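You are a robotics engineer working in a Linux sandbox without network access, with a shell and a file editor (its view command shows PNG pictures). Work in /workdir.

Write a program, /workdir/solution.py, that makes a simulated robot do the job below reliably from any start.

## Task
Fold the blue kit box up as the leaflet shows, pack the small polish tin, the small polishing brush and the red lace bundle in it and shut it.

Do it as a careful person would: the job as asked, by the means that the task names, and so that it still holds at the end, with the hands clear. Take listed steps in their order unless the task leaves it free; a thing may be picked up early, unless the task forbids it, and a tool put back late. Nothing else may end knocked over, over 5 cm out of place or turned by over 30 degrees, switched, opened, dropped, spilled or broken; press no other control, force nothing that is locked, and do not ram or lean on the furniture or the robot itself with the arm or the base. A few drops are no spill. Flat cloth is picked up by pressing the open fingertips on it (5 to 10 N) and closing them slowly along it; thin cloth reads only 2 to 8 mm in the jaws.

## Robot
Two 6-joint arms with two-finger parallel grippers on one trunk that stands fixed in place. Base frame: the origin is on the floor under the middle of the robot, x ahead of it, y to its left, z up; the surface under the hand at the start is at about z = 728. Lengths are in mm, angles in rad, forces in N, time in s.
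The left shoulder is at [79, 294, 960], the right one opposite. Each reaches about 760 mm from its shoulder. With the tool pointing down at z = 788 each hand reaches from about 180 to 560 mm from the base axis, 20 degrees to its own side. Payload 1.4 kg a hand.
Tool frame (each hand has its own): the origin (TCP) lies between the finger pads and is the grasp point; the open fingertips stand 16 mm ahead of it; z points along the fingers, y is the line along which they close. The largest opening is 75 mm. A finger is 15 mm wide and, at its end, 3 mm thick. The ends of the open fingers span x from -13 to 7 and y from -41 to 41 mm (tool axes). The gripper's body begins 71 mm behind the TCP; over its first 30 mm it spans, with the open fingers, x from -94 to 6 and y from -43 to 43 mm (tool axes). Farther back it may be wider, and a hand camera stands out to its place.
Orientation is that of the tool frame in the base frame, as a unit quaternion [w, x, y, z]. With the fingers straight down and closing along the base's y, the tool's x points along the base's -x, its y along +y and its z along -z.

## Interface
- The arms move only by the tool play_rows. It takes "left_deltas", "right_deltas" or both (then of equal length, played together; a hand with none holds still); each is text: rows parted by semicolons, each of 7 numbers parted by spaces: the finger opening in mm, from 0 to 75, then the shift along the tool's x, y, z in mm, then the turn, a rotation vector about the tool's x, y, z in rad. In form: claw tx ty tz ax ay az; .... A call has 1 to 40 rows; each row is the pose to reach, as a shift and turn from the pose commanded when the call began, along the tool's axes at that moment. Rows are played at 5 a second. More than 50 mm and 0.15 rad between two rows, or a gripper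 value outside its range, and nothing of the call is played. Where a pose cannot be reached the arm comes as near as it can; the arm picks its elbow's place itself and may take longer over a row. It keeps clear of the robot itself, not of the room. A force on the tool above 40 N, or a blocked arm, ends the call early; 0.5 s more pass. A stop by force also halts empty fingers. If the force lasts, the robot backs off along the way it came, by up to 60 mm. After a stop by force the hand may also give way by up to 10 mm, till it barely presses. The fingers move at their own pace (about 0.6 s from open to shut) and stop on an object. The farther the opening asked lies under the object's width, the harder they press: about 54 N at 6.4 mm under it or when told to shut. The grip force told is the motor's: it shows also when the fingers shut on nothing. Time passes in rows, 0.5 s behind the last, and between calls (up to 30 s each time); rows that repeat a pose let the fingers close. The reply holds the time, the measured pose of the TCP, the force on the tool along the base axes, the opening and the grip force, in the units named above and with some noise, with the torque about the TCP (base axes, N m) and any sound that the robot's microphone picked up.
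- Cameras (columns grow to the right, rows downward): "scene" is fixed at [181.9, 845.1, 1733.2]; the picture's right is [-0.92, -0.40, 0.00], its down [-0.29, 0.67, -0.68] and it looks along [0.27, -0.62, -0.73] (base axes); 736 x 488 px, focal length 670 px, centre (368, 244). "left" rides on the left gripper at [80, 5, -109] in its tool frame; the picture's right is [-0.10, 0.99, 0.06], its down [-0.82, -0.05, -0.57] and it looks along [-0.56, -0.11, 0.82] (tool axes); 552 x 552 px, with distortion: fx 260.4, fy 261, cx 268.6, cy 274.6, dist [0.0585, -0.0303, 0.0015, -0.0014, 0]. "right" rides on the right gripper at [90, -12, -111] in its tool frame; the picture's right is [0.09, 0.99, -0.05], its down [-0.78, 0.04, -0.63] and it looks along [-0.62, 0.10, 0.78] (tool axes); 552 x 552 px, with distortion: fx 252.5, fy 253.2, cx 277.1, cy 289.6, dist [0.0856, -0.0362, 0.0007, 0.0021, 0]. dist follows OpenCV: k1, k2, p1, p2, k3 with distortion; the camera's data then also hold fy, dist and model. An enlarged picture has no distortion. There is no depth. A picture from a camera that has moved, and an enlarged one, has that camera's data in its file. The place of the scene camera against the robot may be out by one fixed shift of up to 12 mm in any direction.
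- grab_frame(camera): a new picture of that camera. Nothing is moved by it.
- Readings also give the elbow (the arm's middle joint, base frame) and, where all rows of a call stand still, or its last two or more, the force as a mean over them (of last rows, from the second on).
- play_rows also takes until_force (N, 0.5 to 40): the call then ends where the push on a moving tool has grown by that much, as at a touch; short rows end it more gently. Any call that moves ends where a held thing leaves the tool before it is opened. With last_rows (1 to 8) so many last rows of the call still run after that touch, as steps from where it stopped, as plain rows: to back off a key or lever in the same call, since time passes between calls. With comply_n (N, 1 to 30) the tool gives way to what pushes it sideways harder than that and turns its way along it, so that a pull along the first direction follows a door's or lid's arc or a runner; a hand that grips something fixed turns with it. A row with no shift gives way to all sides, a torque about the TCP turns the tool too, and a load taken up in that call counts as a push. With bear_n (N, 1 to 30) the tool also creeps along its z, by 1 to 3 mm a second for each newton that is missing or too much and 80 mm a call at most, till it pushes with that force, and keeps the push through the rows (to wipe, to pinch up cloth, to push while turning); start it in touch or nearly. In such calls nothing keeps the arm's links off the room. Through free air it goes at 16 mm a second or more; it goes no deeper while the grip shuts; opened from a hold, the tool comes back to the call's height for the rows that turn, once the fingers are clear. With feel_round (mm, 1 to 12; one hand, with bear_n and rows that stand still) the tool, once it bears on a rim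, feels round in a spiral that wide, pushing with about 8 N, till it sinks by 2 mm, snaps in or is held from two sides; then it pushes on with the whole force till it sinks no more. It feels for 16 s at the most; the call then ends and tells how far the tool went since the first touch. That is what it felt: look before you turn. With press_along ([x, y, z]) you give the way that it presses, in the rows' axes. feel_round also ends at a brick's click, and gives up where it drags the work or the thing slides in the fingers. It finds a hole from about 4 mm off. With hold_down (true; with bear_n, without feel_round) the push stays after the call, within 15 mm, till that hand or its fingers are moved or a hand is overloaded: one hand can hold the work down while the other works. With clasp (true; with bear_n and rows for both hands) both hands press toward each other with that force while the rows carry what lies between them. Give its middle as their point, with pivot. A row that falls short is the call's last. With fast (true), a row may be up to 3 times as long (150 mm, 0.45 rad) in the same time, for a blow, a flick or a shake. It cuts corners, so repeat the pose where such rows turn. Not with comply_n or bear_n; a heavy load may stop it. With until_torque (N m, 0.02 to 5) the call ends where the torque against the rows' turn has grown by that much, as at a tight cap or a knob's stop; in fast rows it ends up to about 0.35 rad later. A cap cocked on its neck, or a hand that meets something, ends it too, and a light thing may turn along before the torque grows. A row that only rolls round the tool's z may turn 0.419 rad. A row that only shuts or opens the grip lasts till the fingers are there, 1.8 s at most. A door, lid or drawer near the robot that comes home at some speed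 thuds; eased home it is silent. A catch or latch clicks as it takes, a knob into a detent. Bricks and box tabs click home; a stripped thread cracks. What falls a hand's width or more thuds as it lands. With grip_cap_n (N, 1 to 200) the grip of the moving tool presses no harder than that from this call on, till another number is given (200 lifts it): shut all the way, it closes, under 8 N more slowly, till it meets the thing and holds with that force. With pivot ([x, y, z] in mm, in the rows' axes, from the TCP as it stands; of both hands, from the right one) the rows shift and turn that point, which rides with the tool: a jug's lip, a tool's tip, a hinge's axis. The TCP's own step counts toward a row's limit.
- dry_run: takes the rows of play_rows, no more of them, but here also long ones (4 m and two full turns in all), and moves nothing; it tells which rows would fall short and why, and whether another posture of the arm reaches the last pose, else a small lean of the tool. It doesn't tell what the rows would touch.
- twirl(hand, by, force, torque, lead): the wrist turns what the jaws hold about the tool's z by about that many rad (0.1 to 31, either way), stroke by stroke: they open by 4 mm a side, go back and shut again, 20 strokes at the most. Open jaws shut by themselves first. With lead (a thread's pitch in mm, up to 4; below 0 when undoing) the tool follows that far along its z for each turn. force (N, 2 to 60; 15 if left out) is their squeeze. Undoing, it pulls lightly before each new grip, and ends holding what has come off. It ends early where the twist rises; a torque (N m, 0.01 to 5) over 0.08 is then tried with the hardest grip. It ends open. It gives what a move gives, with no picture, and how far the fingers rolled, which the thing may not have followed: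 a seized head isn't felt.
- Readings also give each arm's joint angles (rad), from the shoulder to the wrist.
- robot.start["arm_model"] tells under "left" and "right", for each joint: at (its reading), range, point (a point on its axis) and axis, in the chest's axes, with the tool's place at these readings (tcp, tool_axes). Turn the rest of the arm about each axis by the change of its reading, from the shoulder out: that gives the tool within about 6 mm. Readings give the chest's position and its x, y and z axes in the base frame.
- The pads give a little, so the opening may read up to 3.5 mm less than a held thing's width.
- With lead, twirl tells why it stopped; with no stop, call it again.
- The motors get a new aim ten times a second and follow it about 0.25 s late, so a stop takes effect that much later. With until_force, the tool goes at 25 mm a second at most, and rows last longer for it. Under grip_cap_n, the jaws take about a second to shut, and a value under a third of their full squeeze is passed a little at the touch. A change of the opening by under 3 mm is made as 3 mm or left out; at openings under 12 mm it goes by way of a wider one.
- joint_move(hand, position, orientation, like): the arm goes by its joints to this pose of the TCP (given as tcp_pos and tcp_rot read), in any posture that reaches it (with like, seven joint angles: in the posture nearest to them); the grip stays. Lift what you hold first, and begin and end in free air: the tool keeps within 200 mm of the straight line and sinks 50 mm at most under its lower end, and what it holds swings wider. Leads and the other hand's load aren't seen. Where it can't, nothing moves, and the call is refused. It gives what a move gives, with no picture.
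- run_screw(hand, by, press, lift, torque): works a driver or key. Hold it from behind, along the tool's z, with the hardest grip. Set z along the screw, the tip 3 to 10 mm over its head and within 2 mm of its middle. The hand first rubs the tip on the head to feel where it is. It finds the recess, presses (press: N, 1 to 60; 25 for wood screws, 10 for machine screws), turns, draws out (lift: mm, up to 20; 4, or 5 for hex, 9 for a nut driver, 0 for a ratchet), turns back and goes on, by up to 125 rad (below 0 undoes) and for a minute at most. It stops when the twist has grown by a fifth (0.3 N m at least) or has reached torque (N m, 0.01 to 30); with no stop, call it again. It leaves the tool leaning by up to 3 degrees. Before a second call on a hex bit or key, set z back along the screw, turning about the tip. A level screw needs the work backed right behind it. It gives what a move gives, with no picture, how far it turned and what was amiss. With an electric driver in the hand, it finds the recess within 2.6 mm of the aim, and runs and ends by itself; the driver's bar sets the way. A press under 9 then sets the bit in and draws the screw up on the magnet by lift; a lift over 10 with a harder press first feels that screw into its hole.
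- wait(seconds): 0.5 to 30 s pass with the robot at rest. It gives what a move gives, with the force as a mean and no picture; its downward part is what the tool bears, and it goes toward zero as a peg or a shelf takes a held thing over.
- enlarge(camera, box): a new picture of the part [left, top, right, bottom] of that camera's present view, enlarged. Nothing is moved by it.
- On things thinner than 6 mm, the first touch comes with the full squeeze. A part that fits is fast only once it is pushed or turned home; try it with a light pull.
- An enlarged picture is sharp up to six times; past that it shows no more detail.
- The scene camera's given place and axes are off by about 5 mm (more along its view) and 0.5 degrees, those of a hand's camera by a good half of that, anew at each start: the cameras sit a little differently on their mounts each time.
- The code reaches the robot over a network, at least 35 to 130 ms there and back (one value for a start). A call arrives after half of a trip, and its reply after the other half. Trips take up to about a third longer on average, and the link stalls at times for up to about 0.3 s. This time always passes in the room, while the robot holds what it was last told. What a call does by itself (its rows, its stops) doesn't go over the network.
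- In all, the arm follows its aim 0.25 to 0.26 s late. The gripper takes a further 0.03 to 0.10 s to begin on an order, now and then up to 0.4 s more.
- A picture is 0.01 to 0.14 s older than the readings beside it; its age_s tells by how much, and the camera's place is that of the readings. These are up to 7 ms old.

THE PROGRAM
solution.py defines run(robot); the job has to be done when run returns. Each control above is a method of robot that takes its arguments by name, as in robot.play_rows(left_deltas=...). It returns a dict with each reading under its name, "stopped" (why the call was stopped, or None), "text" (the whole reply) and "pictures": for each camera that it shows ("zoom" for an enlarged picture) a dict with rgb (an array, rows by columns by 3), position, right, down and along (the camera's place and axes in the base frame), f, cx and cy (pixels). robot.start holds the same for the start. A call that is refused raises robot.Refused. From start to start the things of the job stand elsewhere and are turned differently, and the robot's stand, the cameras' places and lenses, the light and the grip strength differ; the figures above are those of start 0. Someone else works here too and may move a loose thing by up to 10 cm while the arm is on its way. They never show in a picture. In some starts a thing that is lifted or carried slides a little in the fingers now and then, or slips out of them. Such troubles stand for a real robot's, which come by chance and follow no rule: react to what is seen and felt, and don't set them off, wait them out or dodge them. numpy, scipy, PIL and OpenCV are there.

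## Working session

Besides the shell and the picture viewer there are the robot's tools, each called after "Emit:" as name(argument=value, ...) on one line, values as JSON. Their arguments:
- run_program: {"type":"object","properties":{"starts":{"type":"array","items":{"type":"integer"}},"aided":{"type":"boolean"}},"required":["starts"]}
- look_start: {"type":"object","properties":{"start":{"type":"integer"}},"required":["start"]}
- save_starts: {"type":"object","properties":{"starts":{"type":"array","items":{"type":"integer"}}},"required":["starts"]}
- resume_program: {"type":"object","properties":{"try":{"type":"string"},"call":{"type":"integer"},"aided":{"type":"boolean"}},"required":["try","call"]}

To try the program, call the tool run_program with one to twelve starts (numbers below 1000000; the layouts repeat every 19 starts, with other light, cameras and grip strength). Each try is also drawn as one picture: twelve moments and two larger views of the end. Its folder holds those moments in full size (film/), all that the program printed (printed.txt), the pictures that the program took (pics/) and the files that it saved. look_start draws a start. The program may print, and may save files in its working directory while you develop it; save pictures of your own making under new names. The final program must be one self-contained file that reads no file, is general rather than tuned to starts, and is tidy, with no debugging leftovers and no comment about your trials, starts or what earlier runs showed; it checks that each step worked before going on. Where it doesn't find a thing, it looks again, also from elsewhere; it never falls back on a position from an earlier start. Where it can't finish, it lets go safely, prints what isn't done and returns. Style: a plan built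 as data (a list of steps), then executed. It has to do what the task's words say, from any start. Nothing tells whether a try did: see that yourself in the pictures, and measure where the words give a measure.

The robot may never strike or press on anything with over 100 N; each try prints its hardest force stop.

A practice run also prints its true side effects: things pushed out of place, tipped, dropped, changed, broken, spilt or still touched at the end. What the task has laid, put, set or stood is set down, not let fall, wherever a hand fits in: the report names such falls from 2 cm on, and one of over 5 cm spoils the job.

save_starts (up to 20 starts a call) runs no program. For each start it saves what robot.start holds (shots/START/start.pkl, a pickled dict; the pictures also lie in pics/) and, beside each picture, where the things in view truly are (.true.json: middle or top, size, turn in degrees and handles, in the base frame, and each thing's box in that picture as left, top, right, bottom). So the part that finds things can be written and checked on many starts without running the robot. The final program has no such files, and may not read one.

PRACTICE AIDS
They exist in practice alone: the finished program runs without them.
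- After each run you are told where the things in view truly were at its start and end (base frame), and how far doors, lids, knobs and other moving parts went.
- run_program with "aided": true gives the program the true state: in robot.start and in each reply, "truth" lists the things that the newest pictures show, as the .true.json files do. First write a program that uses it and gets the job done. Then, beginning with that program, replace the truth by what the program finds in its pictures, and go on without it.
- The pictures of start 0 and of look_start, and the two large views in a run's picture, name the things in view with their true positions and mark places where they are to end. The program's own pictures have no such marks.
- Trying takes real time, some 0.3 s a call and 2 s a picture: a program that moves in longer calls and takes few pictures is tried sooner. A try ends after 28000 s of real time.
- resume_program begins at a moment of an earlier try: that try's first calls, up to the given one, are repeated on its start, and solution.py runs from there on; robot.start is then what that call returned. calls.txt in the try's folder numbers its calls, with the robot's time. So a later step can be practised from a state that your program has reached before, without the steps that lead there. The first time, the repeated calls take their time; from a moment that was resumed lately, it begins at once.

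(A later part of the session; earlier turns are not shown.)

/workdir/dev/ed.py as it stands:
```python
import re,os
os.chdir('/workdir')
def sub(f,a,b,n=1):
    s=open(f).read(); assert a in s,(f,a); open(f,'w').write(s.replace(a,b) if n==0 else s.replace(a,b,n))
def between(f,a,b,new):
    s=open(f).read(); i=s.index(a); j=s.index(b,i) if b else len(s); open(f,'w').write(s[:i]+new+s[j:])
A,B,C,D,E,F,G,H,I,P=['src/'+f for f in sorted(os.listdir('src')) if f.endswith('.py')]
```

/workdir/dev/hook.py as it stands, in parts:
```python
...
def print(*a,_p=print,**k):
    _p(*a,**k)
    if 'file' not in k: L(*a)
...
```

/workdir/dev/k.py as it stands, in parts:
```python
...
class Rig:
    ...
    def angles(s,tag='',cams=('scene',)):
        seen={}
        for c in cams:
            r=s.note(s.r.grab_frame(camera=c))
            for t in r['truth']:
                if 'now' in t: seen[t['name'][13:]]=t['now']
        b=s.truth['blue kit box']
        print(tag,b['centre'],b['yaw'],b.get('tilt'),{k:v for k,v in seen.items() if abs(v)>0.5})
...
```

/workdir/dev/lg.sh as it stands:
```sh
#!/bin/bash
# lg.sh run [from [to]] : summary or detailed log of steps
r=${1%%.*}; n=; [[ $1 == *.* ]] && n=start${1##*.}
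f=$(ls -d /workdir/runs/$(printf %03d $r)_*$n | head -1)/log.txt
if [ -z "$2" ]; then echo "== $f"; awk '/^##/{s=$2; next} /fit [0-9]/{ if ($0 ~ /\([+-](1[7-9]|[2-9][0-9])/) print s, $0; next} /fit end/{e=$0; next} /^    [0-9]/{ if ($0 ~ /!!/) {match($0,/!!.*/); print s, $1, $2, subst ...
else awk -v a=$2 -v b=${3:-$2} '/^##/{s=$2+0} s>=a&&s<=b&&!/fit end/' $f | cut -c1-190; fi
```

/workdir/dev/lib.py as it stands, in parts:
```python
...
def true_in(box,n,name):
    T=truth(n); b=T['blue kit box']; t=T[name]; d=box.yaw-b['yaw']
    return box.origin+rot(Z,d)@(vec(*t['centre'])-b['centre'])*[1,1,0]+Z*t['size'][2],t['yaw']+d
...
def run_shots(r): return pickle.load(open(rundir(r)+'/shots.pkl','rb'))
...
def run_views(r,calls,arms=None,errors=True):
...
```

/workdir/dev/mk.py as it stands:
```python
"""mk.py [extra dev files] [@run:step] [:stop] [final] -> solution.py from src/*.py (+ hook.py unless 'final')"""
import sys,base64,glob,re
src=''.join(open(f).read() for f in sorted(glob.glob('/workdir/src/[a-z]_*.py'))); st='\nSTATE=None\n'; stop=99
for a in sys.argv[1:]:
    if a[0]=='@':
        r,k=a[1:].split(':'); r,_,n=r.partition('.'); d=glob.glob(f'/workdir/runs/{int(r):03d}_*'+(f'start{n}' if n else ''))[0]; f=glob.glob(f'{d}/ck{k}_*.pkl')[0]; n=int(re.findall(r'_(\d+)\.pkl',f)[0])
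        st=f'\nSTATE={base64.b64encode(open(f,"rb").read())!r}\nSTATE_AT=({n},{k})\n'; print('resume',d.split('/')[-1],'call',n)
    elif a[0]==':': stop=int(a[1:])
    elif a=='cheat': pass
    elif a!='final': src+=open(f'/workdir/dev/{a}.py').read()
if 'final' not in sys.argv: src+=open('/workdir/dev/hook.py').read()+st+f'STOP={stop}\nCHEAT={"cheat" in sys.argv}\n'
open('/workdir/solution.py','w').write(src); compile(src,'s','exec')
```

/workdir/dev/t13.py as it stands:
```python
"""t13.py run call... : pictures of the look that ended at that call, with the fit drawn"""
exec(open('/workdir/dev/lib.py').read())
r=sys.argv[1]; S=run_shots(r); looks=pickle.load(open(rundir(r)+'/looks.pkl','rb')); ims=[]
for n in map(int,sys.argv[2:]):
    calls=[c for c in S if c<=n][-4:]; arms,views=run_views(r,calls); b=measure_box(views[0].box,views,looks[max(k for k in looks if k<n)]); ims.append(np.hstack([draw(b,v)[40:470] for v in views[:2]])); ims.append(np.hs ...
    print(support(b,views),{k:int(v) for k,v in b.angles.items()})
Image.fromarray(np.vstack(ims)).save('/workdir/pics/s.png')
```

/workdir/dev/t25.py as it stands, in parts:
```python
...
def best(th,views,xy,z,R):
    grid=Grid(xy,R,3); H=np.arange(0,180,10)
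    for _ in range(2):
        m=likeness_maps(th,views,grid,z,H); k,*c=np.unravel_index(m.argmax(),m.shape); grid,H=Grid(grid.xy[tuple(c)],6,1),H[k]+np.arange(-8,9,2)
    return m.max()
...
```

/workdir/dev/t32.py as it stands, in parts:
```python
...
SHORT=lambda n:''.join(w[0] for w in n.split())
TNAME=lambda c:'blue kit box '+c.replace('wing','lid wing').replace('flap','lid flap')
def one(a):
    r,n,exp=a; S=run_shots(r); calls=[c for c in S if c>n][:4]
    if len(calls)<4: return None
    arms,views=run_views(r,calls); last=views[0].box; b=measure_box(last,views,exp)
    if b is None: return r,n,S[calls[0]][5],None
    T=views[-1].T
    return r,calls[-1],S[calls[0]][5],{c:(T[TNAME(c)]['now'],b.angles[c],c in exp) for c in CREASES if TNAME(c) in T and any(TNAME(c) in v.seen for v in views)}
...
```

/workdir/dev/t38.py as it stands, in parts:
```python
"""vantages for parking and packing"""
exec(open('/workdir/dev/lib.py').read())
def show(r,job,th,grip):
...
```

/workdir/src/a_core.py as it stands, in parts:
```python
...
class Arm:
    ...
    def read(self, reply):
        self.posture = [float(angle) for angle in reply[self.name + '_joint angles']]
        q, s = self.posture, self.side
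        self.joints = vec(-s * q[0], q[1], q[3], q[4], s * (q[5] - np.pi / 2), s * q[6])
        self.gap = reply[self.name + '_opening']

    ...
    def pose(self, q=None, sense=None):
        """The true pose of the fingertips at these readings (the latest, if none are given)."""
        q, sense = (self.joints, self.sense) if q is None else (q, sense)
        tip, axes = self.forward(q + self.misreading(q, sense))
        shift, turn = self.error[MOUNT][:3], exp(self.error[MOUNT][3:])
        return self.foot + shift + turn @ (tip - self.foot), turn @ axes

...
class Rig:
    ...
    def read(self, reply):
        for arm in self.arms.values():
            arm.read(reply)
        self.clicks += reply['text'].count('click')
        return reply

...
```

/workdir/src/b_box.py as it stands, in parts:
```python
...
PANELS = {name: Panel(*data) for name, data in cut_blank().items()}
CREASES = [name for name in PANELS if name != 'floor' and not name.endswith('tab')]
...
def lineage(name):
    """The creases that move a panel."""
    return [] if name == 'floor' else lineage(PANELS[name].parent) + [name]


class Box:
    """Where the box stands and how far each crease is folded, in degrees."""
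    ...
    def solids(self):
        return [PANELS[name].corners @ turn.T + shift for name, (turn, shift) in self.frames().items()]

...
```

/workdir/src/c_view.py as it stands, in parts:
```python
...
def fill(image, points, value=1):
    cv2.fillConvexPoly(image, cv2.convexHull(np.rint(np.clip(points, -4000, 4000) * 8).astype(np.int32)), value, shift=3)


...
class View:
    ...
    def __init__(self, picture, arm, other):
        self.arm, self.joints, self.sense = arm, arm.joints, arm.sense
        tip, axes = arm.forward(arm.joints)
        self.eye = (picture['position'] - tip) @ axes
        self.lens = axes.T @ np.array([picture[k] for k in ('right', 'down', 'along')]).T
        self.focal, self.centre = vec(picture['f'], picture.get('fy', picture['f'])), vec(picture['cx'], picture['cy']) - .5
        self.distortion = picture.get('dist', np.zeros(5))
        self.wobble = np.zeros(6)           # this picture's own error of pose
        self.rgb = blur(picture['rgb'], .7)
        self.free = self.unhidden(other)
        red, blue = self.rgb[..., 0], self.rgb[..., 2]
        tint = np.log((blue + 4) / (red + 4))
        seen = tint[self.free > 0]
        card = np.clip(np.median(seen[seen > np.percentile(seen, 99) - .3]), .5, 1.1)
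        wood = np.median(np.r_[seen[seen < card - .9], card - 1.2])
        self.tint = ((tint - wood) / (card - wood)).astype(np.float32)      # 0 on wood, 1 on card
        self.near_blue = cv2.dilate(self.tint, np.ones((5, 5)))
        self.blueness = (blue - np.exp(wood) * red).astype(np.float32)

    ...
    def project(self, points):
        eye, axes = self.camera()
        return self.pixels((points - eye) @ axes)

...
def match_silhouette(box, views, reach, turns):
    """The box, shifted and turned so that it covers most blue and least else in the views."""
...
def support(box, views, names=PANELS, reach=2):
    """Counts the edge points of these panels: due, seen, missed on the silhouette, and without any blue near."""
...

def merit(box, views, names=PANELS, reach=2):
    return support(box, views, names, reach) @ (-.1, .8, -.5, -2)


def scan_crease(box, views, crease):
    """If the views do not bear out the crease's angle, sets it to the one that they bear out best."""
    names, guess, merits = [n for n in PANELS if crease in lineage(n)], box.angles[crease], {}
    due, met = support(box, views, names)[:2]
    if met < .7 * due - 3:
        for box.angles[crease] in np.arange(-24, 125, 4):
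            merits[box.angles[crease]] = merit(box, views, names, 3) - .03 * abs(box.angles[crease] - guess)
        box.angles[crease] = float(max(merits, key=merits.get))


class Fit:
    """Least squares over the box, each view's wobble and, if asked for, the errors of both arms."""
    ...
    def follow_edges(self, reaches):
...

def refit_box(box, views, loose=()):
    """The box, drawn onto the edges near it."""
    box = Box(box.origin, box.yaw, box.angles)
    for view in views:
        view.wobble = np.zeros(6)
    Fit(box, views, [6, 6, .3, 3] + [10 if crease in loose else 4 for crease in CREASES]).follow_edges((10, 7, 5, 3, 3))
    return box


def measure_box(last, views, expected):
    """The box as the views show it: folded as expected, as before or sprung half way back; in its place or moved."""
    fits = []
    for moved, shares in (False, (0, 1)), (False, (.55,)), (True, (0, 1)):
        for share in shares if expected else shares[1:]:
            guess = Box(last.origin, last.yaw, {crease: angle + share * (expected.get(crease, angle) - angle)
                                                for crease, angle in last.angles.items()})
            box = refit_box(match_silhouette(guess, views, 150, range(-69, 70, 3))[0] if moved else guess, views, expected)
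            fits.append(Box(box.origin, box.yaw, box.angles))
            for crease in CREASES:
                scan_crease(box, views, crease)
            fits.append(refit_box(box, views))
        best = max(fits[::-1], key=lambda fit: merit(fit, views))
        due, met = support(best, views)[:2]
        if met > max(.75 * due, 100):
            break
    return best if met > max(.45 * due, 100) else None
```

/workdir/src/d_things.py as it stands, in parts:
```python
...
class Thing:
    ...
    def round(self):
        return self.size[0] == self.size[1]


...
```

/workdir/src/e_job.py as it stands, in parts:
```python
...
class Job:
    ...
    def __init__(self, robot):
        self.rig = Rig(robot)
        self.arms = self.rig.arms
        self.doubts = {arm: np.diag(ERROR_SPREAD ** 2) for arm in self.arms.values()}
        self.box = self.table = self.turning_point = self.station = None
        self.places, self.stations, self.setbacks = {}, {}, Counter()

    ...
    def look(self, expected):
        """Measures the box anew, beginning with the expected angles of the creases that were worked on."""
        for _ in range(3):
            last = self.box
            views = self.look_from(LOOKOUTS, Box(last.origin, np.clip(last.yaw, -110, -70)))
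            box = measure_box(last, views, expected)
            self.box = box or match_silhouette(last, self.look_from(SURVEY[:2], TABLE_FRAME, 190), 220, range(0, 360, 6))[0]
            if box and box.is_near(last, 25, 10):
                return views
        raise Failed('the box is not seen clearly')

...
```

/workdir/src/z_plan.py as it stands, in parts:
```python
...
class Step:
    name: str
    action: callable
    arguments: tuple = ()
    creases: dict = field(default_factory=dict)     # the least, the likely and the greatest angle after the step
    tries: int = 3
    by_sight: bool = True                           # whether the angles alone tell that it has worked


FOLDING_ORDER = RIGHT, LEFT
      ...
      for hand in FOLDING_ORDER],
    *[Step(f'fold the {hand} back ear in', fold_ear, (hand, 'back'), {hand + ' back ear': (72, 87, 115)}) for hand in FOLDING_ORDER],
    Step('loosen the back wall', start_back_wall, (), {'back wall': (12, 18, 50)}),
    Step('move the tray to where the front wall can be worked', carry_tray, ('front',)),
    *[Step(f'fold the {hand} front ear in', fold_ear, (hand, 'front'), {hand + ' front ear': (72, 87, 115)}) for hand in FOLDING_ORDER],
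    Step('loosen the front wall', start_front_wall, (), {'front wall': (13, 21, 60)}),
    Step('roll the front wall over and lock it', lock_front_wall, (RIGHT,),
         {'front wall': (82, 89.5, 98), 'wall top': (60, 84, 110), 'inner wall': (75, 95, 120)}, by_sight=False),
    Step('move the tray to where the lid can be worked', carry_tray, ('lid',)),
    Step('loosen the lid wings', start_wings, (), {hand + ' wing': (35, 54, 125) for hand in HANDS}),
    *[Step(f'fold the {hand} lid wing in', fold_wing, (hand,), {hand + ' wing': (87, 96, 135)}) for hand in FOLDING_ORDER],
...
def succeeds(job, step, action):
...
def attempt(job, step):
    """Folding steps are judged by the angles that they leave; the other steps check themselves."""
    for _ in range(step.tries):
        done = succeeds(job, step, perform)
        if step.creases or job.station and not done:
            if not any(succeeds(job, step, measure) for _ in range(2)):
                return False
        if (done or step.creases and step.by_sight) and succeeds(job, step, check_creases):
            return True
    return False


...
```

View /workdir/pics/s.png

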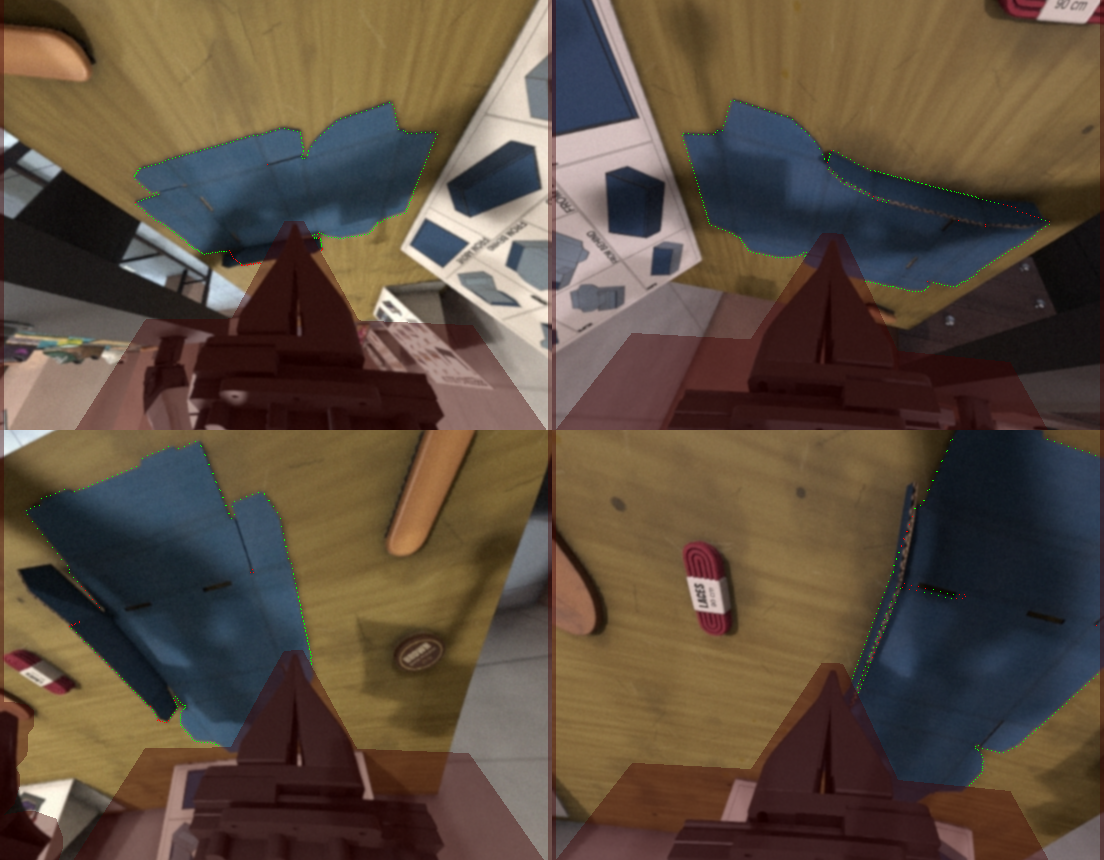

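```bash
cd /workdir/dev; python3 - <<'E'
exec(open('ed.py').read())
sub(C,'''def merit(box, views, names=PANELS, reach=2):
    return support(box, views, names, reach) @ (-.1, .8, -.5, -2)
''','''def covered_blue(box, view):
    """How many more pixels of card than of wood lie within the box's silhouette."""
    silhouette = np.zeros(view.free.shape, np.uint8)
    for solid in box.solids():
        fill(silhouette, view.project(solid))
    return view.card_or_wood[silhouette > 0].sum()


def merit(box, views, names=PANELS, reach=2):
    return support(box, views, names, reach) @ (-.1, .8, -.5, -1) + .02 * sum(covered_blue(box, view) for view in views)
''')
sub(C,'''        self.near_blue =''','''        self.card_or_wood = np.interp(self.tint, (.2, .4, .55, .7), (-1, 0, 0, 1)) * self.free
        self.near_blue =''')
E
cat > t39.py <<'E'
"""t39.py run call crease : merit terms along a crease's angle"""
exec(open('/workdir/dev/lib.py').read())
TNAME=lambda c:'blue kit box '+c.replace('wing','lid wing').replace('flap','lid flap')
for r,n,c in zip(*[iter(sys.argv[1:])]*3):
    n=int(n); c=[k for k in CREASES if ''.join(w[0] for w in k.split())==c][0]
    S=run_shots(r); calls=[k for k in S if k<=n][-4:]; arms,views=run_views(r,calls); T=views[-1].T; b=views[0].box
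    b=refit_box(Box(b.origin,b.yaw,{k:T.get(TNAME(k),{}).get('now',0) for k in CREASES}),views); b=refit_box(b,views); names=[k for k in PANELS if c in lineage(k)]; a0=b.angles[c]
    print(r,n,c,'true',T[TNAME(c)]['now']); M={}
    for a in np.arange(-24,125,4): b.angles[c]=a; M[a]=support(b,views,names,3)@(-.1,.8,-.5,-2)
    far=max([a for a in M if abs(a-a0)>25],key=M.get)
    for a in a0,far: b.angles[c]=a; print('   %.0f'%a,support(b,views,names,3),'%.0f'%sum(covered_blue(b,v) for v in views),'%.0f'%merit(b,views,names,3))
E
python3 t39.py 76.219 122 rfe 69.48 288 f 69.53 203 rfe 74.40 307 ls 69.55 546 ls 69.52 116 rfe
```

```text
76.219 122 right front ear true -12.7
   -13 [104.  73.  29.  20.] 171631 3446
   88 [37. 12. 12.  0.] 169461 3389
69.48 288 flap true 0.1
   0 [88. 31. 57.  0.] 94847 1884
   108 [9. 0. 9. 0.] 90396 1803
69.53 203 right front ear true -12.9
   -13 [76. 58. 17.  5.] 205582 4137
   84 [32. 11.  9.  0.] 204861 4098
74.40 307 left side true 80.6
   81 [214. 156.  33.  74.] 165242 3318
   124 [111.  36.  64.  24.] 163082 3223
69.55 546 left side true 89.6
   89 [113.  82.  10.  25.] 65224 1329
   124 [55. 51.  4.  7.] 65432 1335
69.52 116 right front ear true -1.2
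   0 [58. 26. 32. 15.] 206203 4108
   84 [49. 29.  6.  8.] 205188 4111
```

```bash
cd /workdir/dev; python3 t13.py 69.52 116; ./lg.sh 69.52 6 6 | grep "fit 116"
```

```text
[890. 753. 114.  14.] {'front wall': 0, 'wall top': 2, 'inner wall': -1, 'back wall': 0, 'lid': 0, 'flap': 0, 'right side': 70, 'right front ear': 3, 'right back ear': -2, 'right wing': 0, 'left side': 0, 'left front ear': 0, 'left back ear': 0, 'left wing': 0}
  fit 116 [436.  27. 738.] -92.9 err [-3.9 -0.6 -4.1] 0.1 rs=70 rfe=-1(+85)
```

View /workdir/pics/s.png

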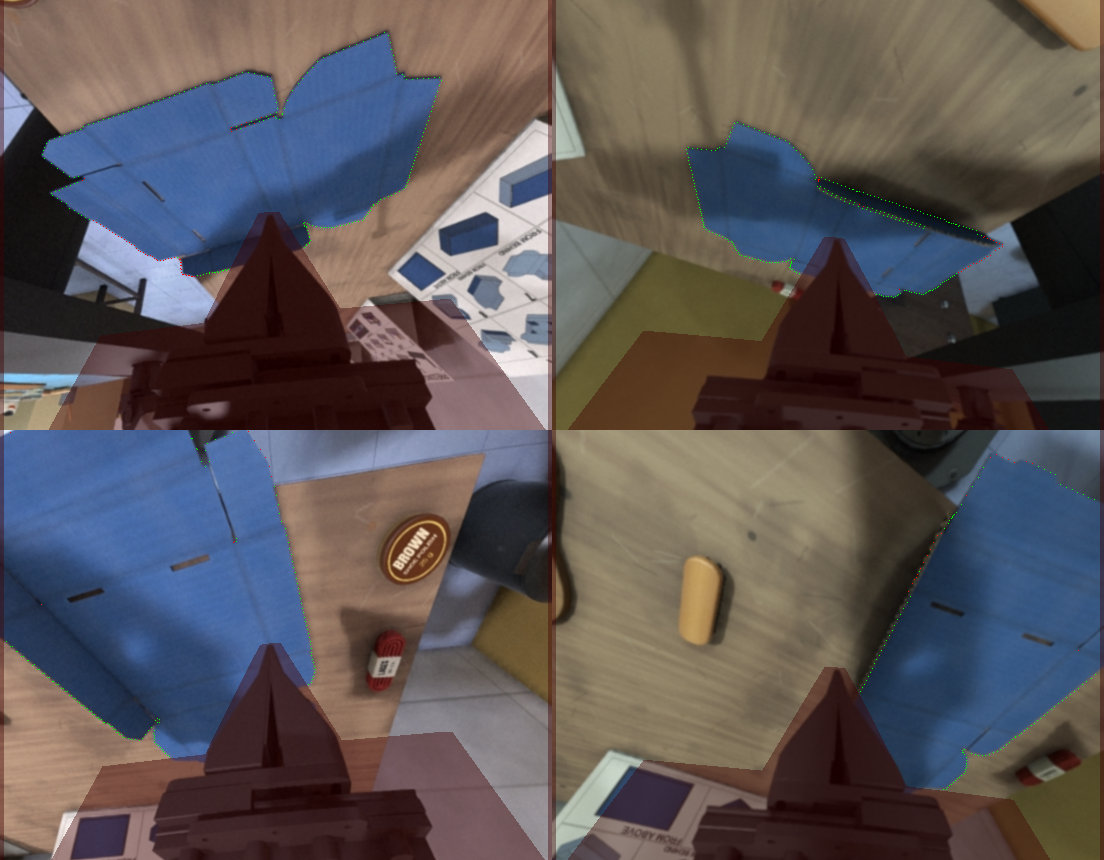

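```bash
cd /workdir/dev; python3 - <<'E'
exec(open('ed.py').read())
sub(C,'''def scan_crease(box, views, crease):
    """If the views do not bear out the crease's angle, sets it to the one that they bear out best."""''',
'''def scan_crease(box, views, crease, reluctance):
    """If the views do not bear out the crease's angle, sets it to the one that they bear out best."""''')
sub(C,"- .03 * abs(box.angles[crease] - guess)","- reluctance * abs(box.angles[crease] - guess)")
sub(C,"def refit_box(box, views, loose=()):","def refit_box(box, views, loose=(), locked=()):")
sub(C,"""    Fit(box, views, [6, 6, .3, 3] + [10 if crease in loose else 4 for crease in CREASES]).follow_edges((10, 7, 5, 3, 3))
""","""    spreads = [10 if crease in loose else .01 if crease in locked else 4 for crease in CREASES]
    Fit(box, views, [6, 6, .3, 3] + spreads).follow_edges((10, 7, 5, 3, 3))
""")
sub(C,"def measure_box(last, views, expected):","def measure_box(last, views, expected, locked):")
between(C,"            box = refit_box(match_silhouette(guess","        best = max(fits",'''            if moved:
                guess = match_silhouette(guess, views, 150, range(-69, 70, 3))[0]
            box = refit_box(guess, views, expected, locked)
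            fits.append(Box(box.origin, box.yaw, box.angles))
            for crease in [crease for crease in CREASES if crease not in locked]:
                scan_crease(box, views, crease, .04 if crease in expected else .15)
            fits.append(refit_box(box, views, (), locked))
''')
sub(E,"box = measure_box(last, views, expected)","box = measure_box(last, views, expected, self.locked)")
sub(E,"self.places, self.stations, self.setbacks = {}, {}, Counter()","self.places, self.stations, self.locked, self.setbacks = {}, {}, set(), Counter()")
sub(P,"""    by_sight: bool = True                           # whether the angles alone tell that it has worked
""","""    locks: tuple = ()                               # the creases that it locks square, which the angles alone do not tell
""")
sub(P,"""'inner wall': (75, 95, 120)}, by_sight=False),""","""'inner wall': (75, 95, 120)},
         locks=('front wall', 'wall top', 'inner wall', 'left side', 'right side', 'left front ear', 'right front ear')),""")
sub(P,"""        if (done or step.creases and step.by_sight) and succeeds(job, step, check_creases):
""","""        if (done or step.creases and not step.locks) and succeeds(job, step, check_creases):
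            job.locked.update(step.locks)
            job.box.angles.update(dict.fromkeys(step.locks, 89.5))
""")
sub('dev/t32.py',"last=views[0].box; b=measure_box(last,views,exp)","""last=views[0].box; locked=('front wall', 'wall top', 'inner wall', 'left side', 'right side', 'left front ear', 'right front ear')*(S[calls[0]][5]>15)
    last.angles.update(dict.fromkeys(locked,89.5)); b=measure_box(last,views,exp,locked)
    nxt=[c for c in S if c>calls[-1]]
    if b and nxt and S[calls[0]][5] in (17,18,19,20):
        o=S[nxt[0]][6]; print('pose',r,n,(b.origin-o[0]).round(1),round(b.yaw-o[1],1),file=open('/tmp/pose.txt','a'))""")
sub('dev/t13.py',"looks[max(k for k in looks if k<n)])","looks[max(k for k in looks if k<n)],())")
E
rm -f /tmp/pose.txt; (python3 t32.py 69 74 76 > /tmp/t32.out 2>&1 &) ; sleep 570; cat /tmp/t32.out; wc -l /tmp/pose.txt
```

```text
32 /tmp/pose.txt
```

```bash
sleep 420; cat /tmp/t32.out; wc -l /tmp/pose.txt; pgrep -f t32 | wc -l
```

```text
60 /tmp/pose.txt
3
```

```bash
while pgrep -f "python3 t32" >/dev/null; do sleep 5; done & sleep 240; cat /tmp/t32.out; python3 - <<'E'
import re,numpy as np
A=np.array([[float(x) for x in re.findall(r'-?\d+\.\d*',l.split(' ',3)[3])] for l in open('/tmp/pose.txt')]); print(len(A),A.mean(0).round(2),A.std(0).round(2),np.abs(A).max(0))
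E
kill %1 2>/dev/null
```

```text
72 [-0.03  0.34  0.06 -0.03] [0.18 0.23 0.07 0.06] [0.6 1.  0.3 0.2]
```

```bash
sleep 120; cat /tmp/t32.out; ps aux | grep t32 | head
```

```text
69.53 347 19 rw 100->114
74.65 182 8 rfe -12->68
76.214 303 15 wt 70->84
76.219 216 8 rfe -13->83
76.219 232 9 rfe -13->64
76.219 402 19 rw 99->113
271 1291s rs 0.7±0.4 rfe 0.6±1.1 rbe -0.9±1.1 ls -0.9±0.5 lfe 0.8±0.7 lbe 0.1±1.1 bw -0.8±0.7 fw -0.3±1.0 wt -4.3±4.3 iw 5.7±4.3 rw 2.6±3.8 lw -0.2±3.1 l 1.3±0.9 f 0.6±1.0
agent    13634  0.0  0.0   4320  2656 ?        S    12:38   0:00 grep t32
```

```bash
cd /workdir/dev; python3 t39.py 74.65 182 rfe 76.219 216 rfe 76.219 232 rfe; ./lg.sh 74.65 6 13 | grep fit | cut -c1-170
```

```text
74.65 182 right front ear true -11.9
   -12 [52. 39. 13.  4.] 151059 3037
   84 [42. 22.  8.  0.] 151073 3031
76.219 216 right front ear true -12.7
   -13 [74. 31. 41. 29.] 159427 3156
   80 [60. 19. 26.  0.] 157595 3148
76.219 232 right front ear true -12.7
   -13 [72. 28. 41. 23.] 161515 3202
   84 [56. 20. 23.  0.] 159544 3190
  fit 124 [413.   7. 724.] -90.0 err [-8.3  2.2  4.7] 0.4 rs=86 rfe=-12 rbe=-12(-3)
  fit 166 [413.   7. 724.] -90.0 err [-7.8  1.7  4.5] 0.3 rs=86 rfe=-12 rbe=-12(-3) ls=87 lfe=-13 lbe=-13
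  fit 182 [413.   7. 724.] -90.0 err [-7.7  1.3  4.5] 0.3 rs=75 rfe=-12 rbe=89 ls=87 lfe=-13 lbe=-13
  fit 198 [413.   7. 724.] -90.0 err [-7.7  2.1  4.4] 0.3 rs=75 rfe=-12 rbe=89 ls=77 lfe=-13 lbe=89
  fit 212 [413.   7. 724.] -89.4 err [-8.6  2.   4.3] -0.1 bw=19 rs=87 rfe=-12 rbe=88 ls=87 lfe=-13 lbe=89
  fit 228 [413.   7. 724.] -89.4 err [-8.4  1.5  4.2] -0.2 wt=-0(+3) bw=18 rs=80(+3) rfe=87 rbe=88 ls=87 lfe=-13 lbe=89
  fit 244 [413.   7. 724.] -89.4 err [-8.7  1.7  4.2] -0.2 wt=-0(+3) bw=18 rs=80(+3) rfe=86 rbe=88 ls=80 lfe=88 lbe=89
```

```bash
cd /workdir/dev; python3 - <<'E'
exec(open('ed.py').read())
sub(P,"""    *[Step(f'fold the {hand} back ear in', fold_ear, (hand, 'back'), {hand + ' back ear': (72, 87, 115)}) for hand in FOLDING_ORDER],
""","""    *[Step(f'fold the {hand} back ear in', fold_ear, (hand, 'back'),
           {hand + ' back ear': (72, 87, 115), hand + ' side': (50, 77, 110)}) for hand in FOLDING_ORDER],
""")
sub(P,"""    *[Step(f'fold the {hand} front ear in', fold_ear, (hand, 'front'), {hand + ' front ear': (72, 87, 115)}) for hand in FOLDING_ORDER],
""","""    *[Step(f'fold the {hand} front ear in', fold_ear, (hand, 'front'),
           {hand + ' front ear': (72, 87, 115), hand + ' side': (50, 81, 110)}) for hand in FOLDING_ORDER],
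""")
E
cd ..; python3 dev/mk.py
```

```text
(no output)
```

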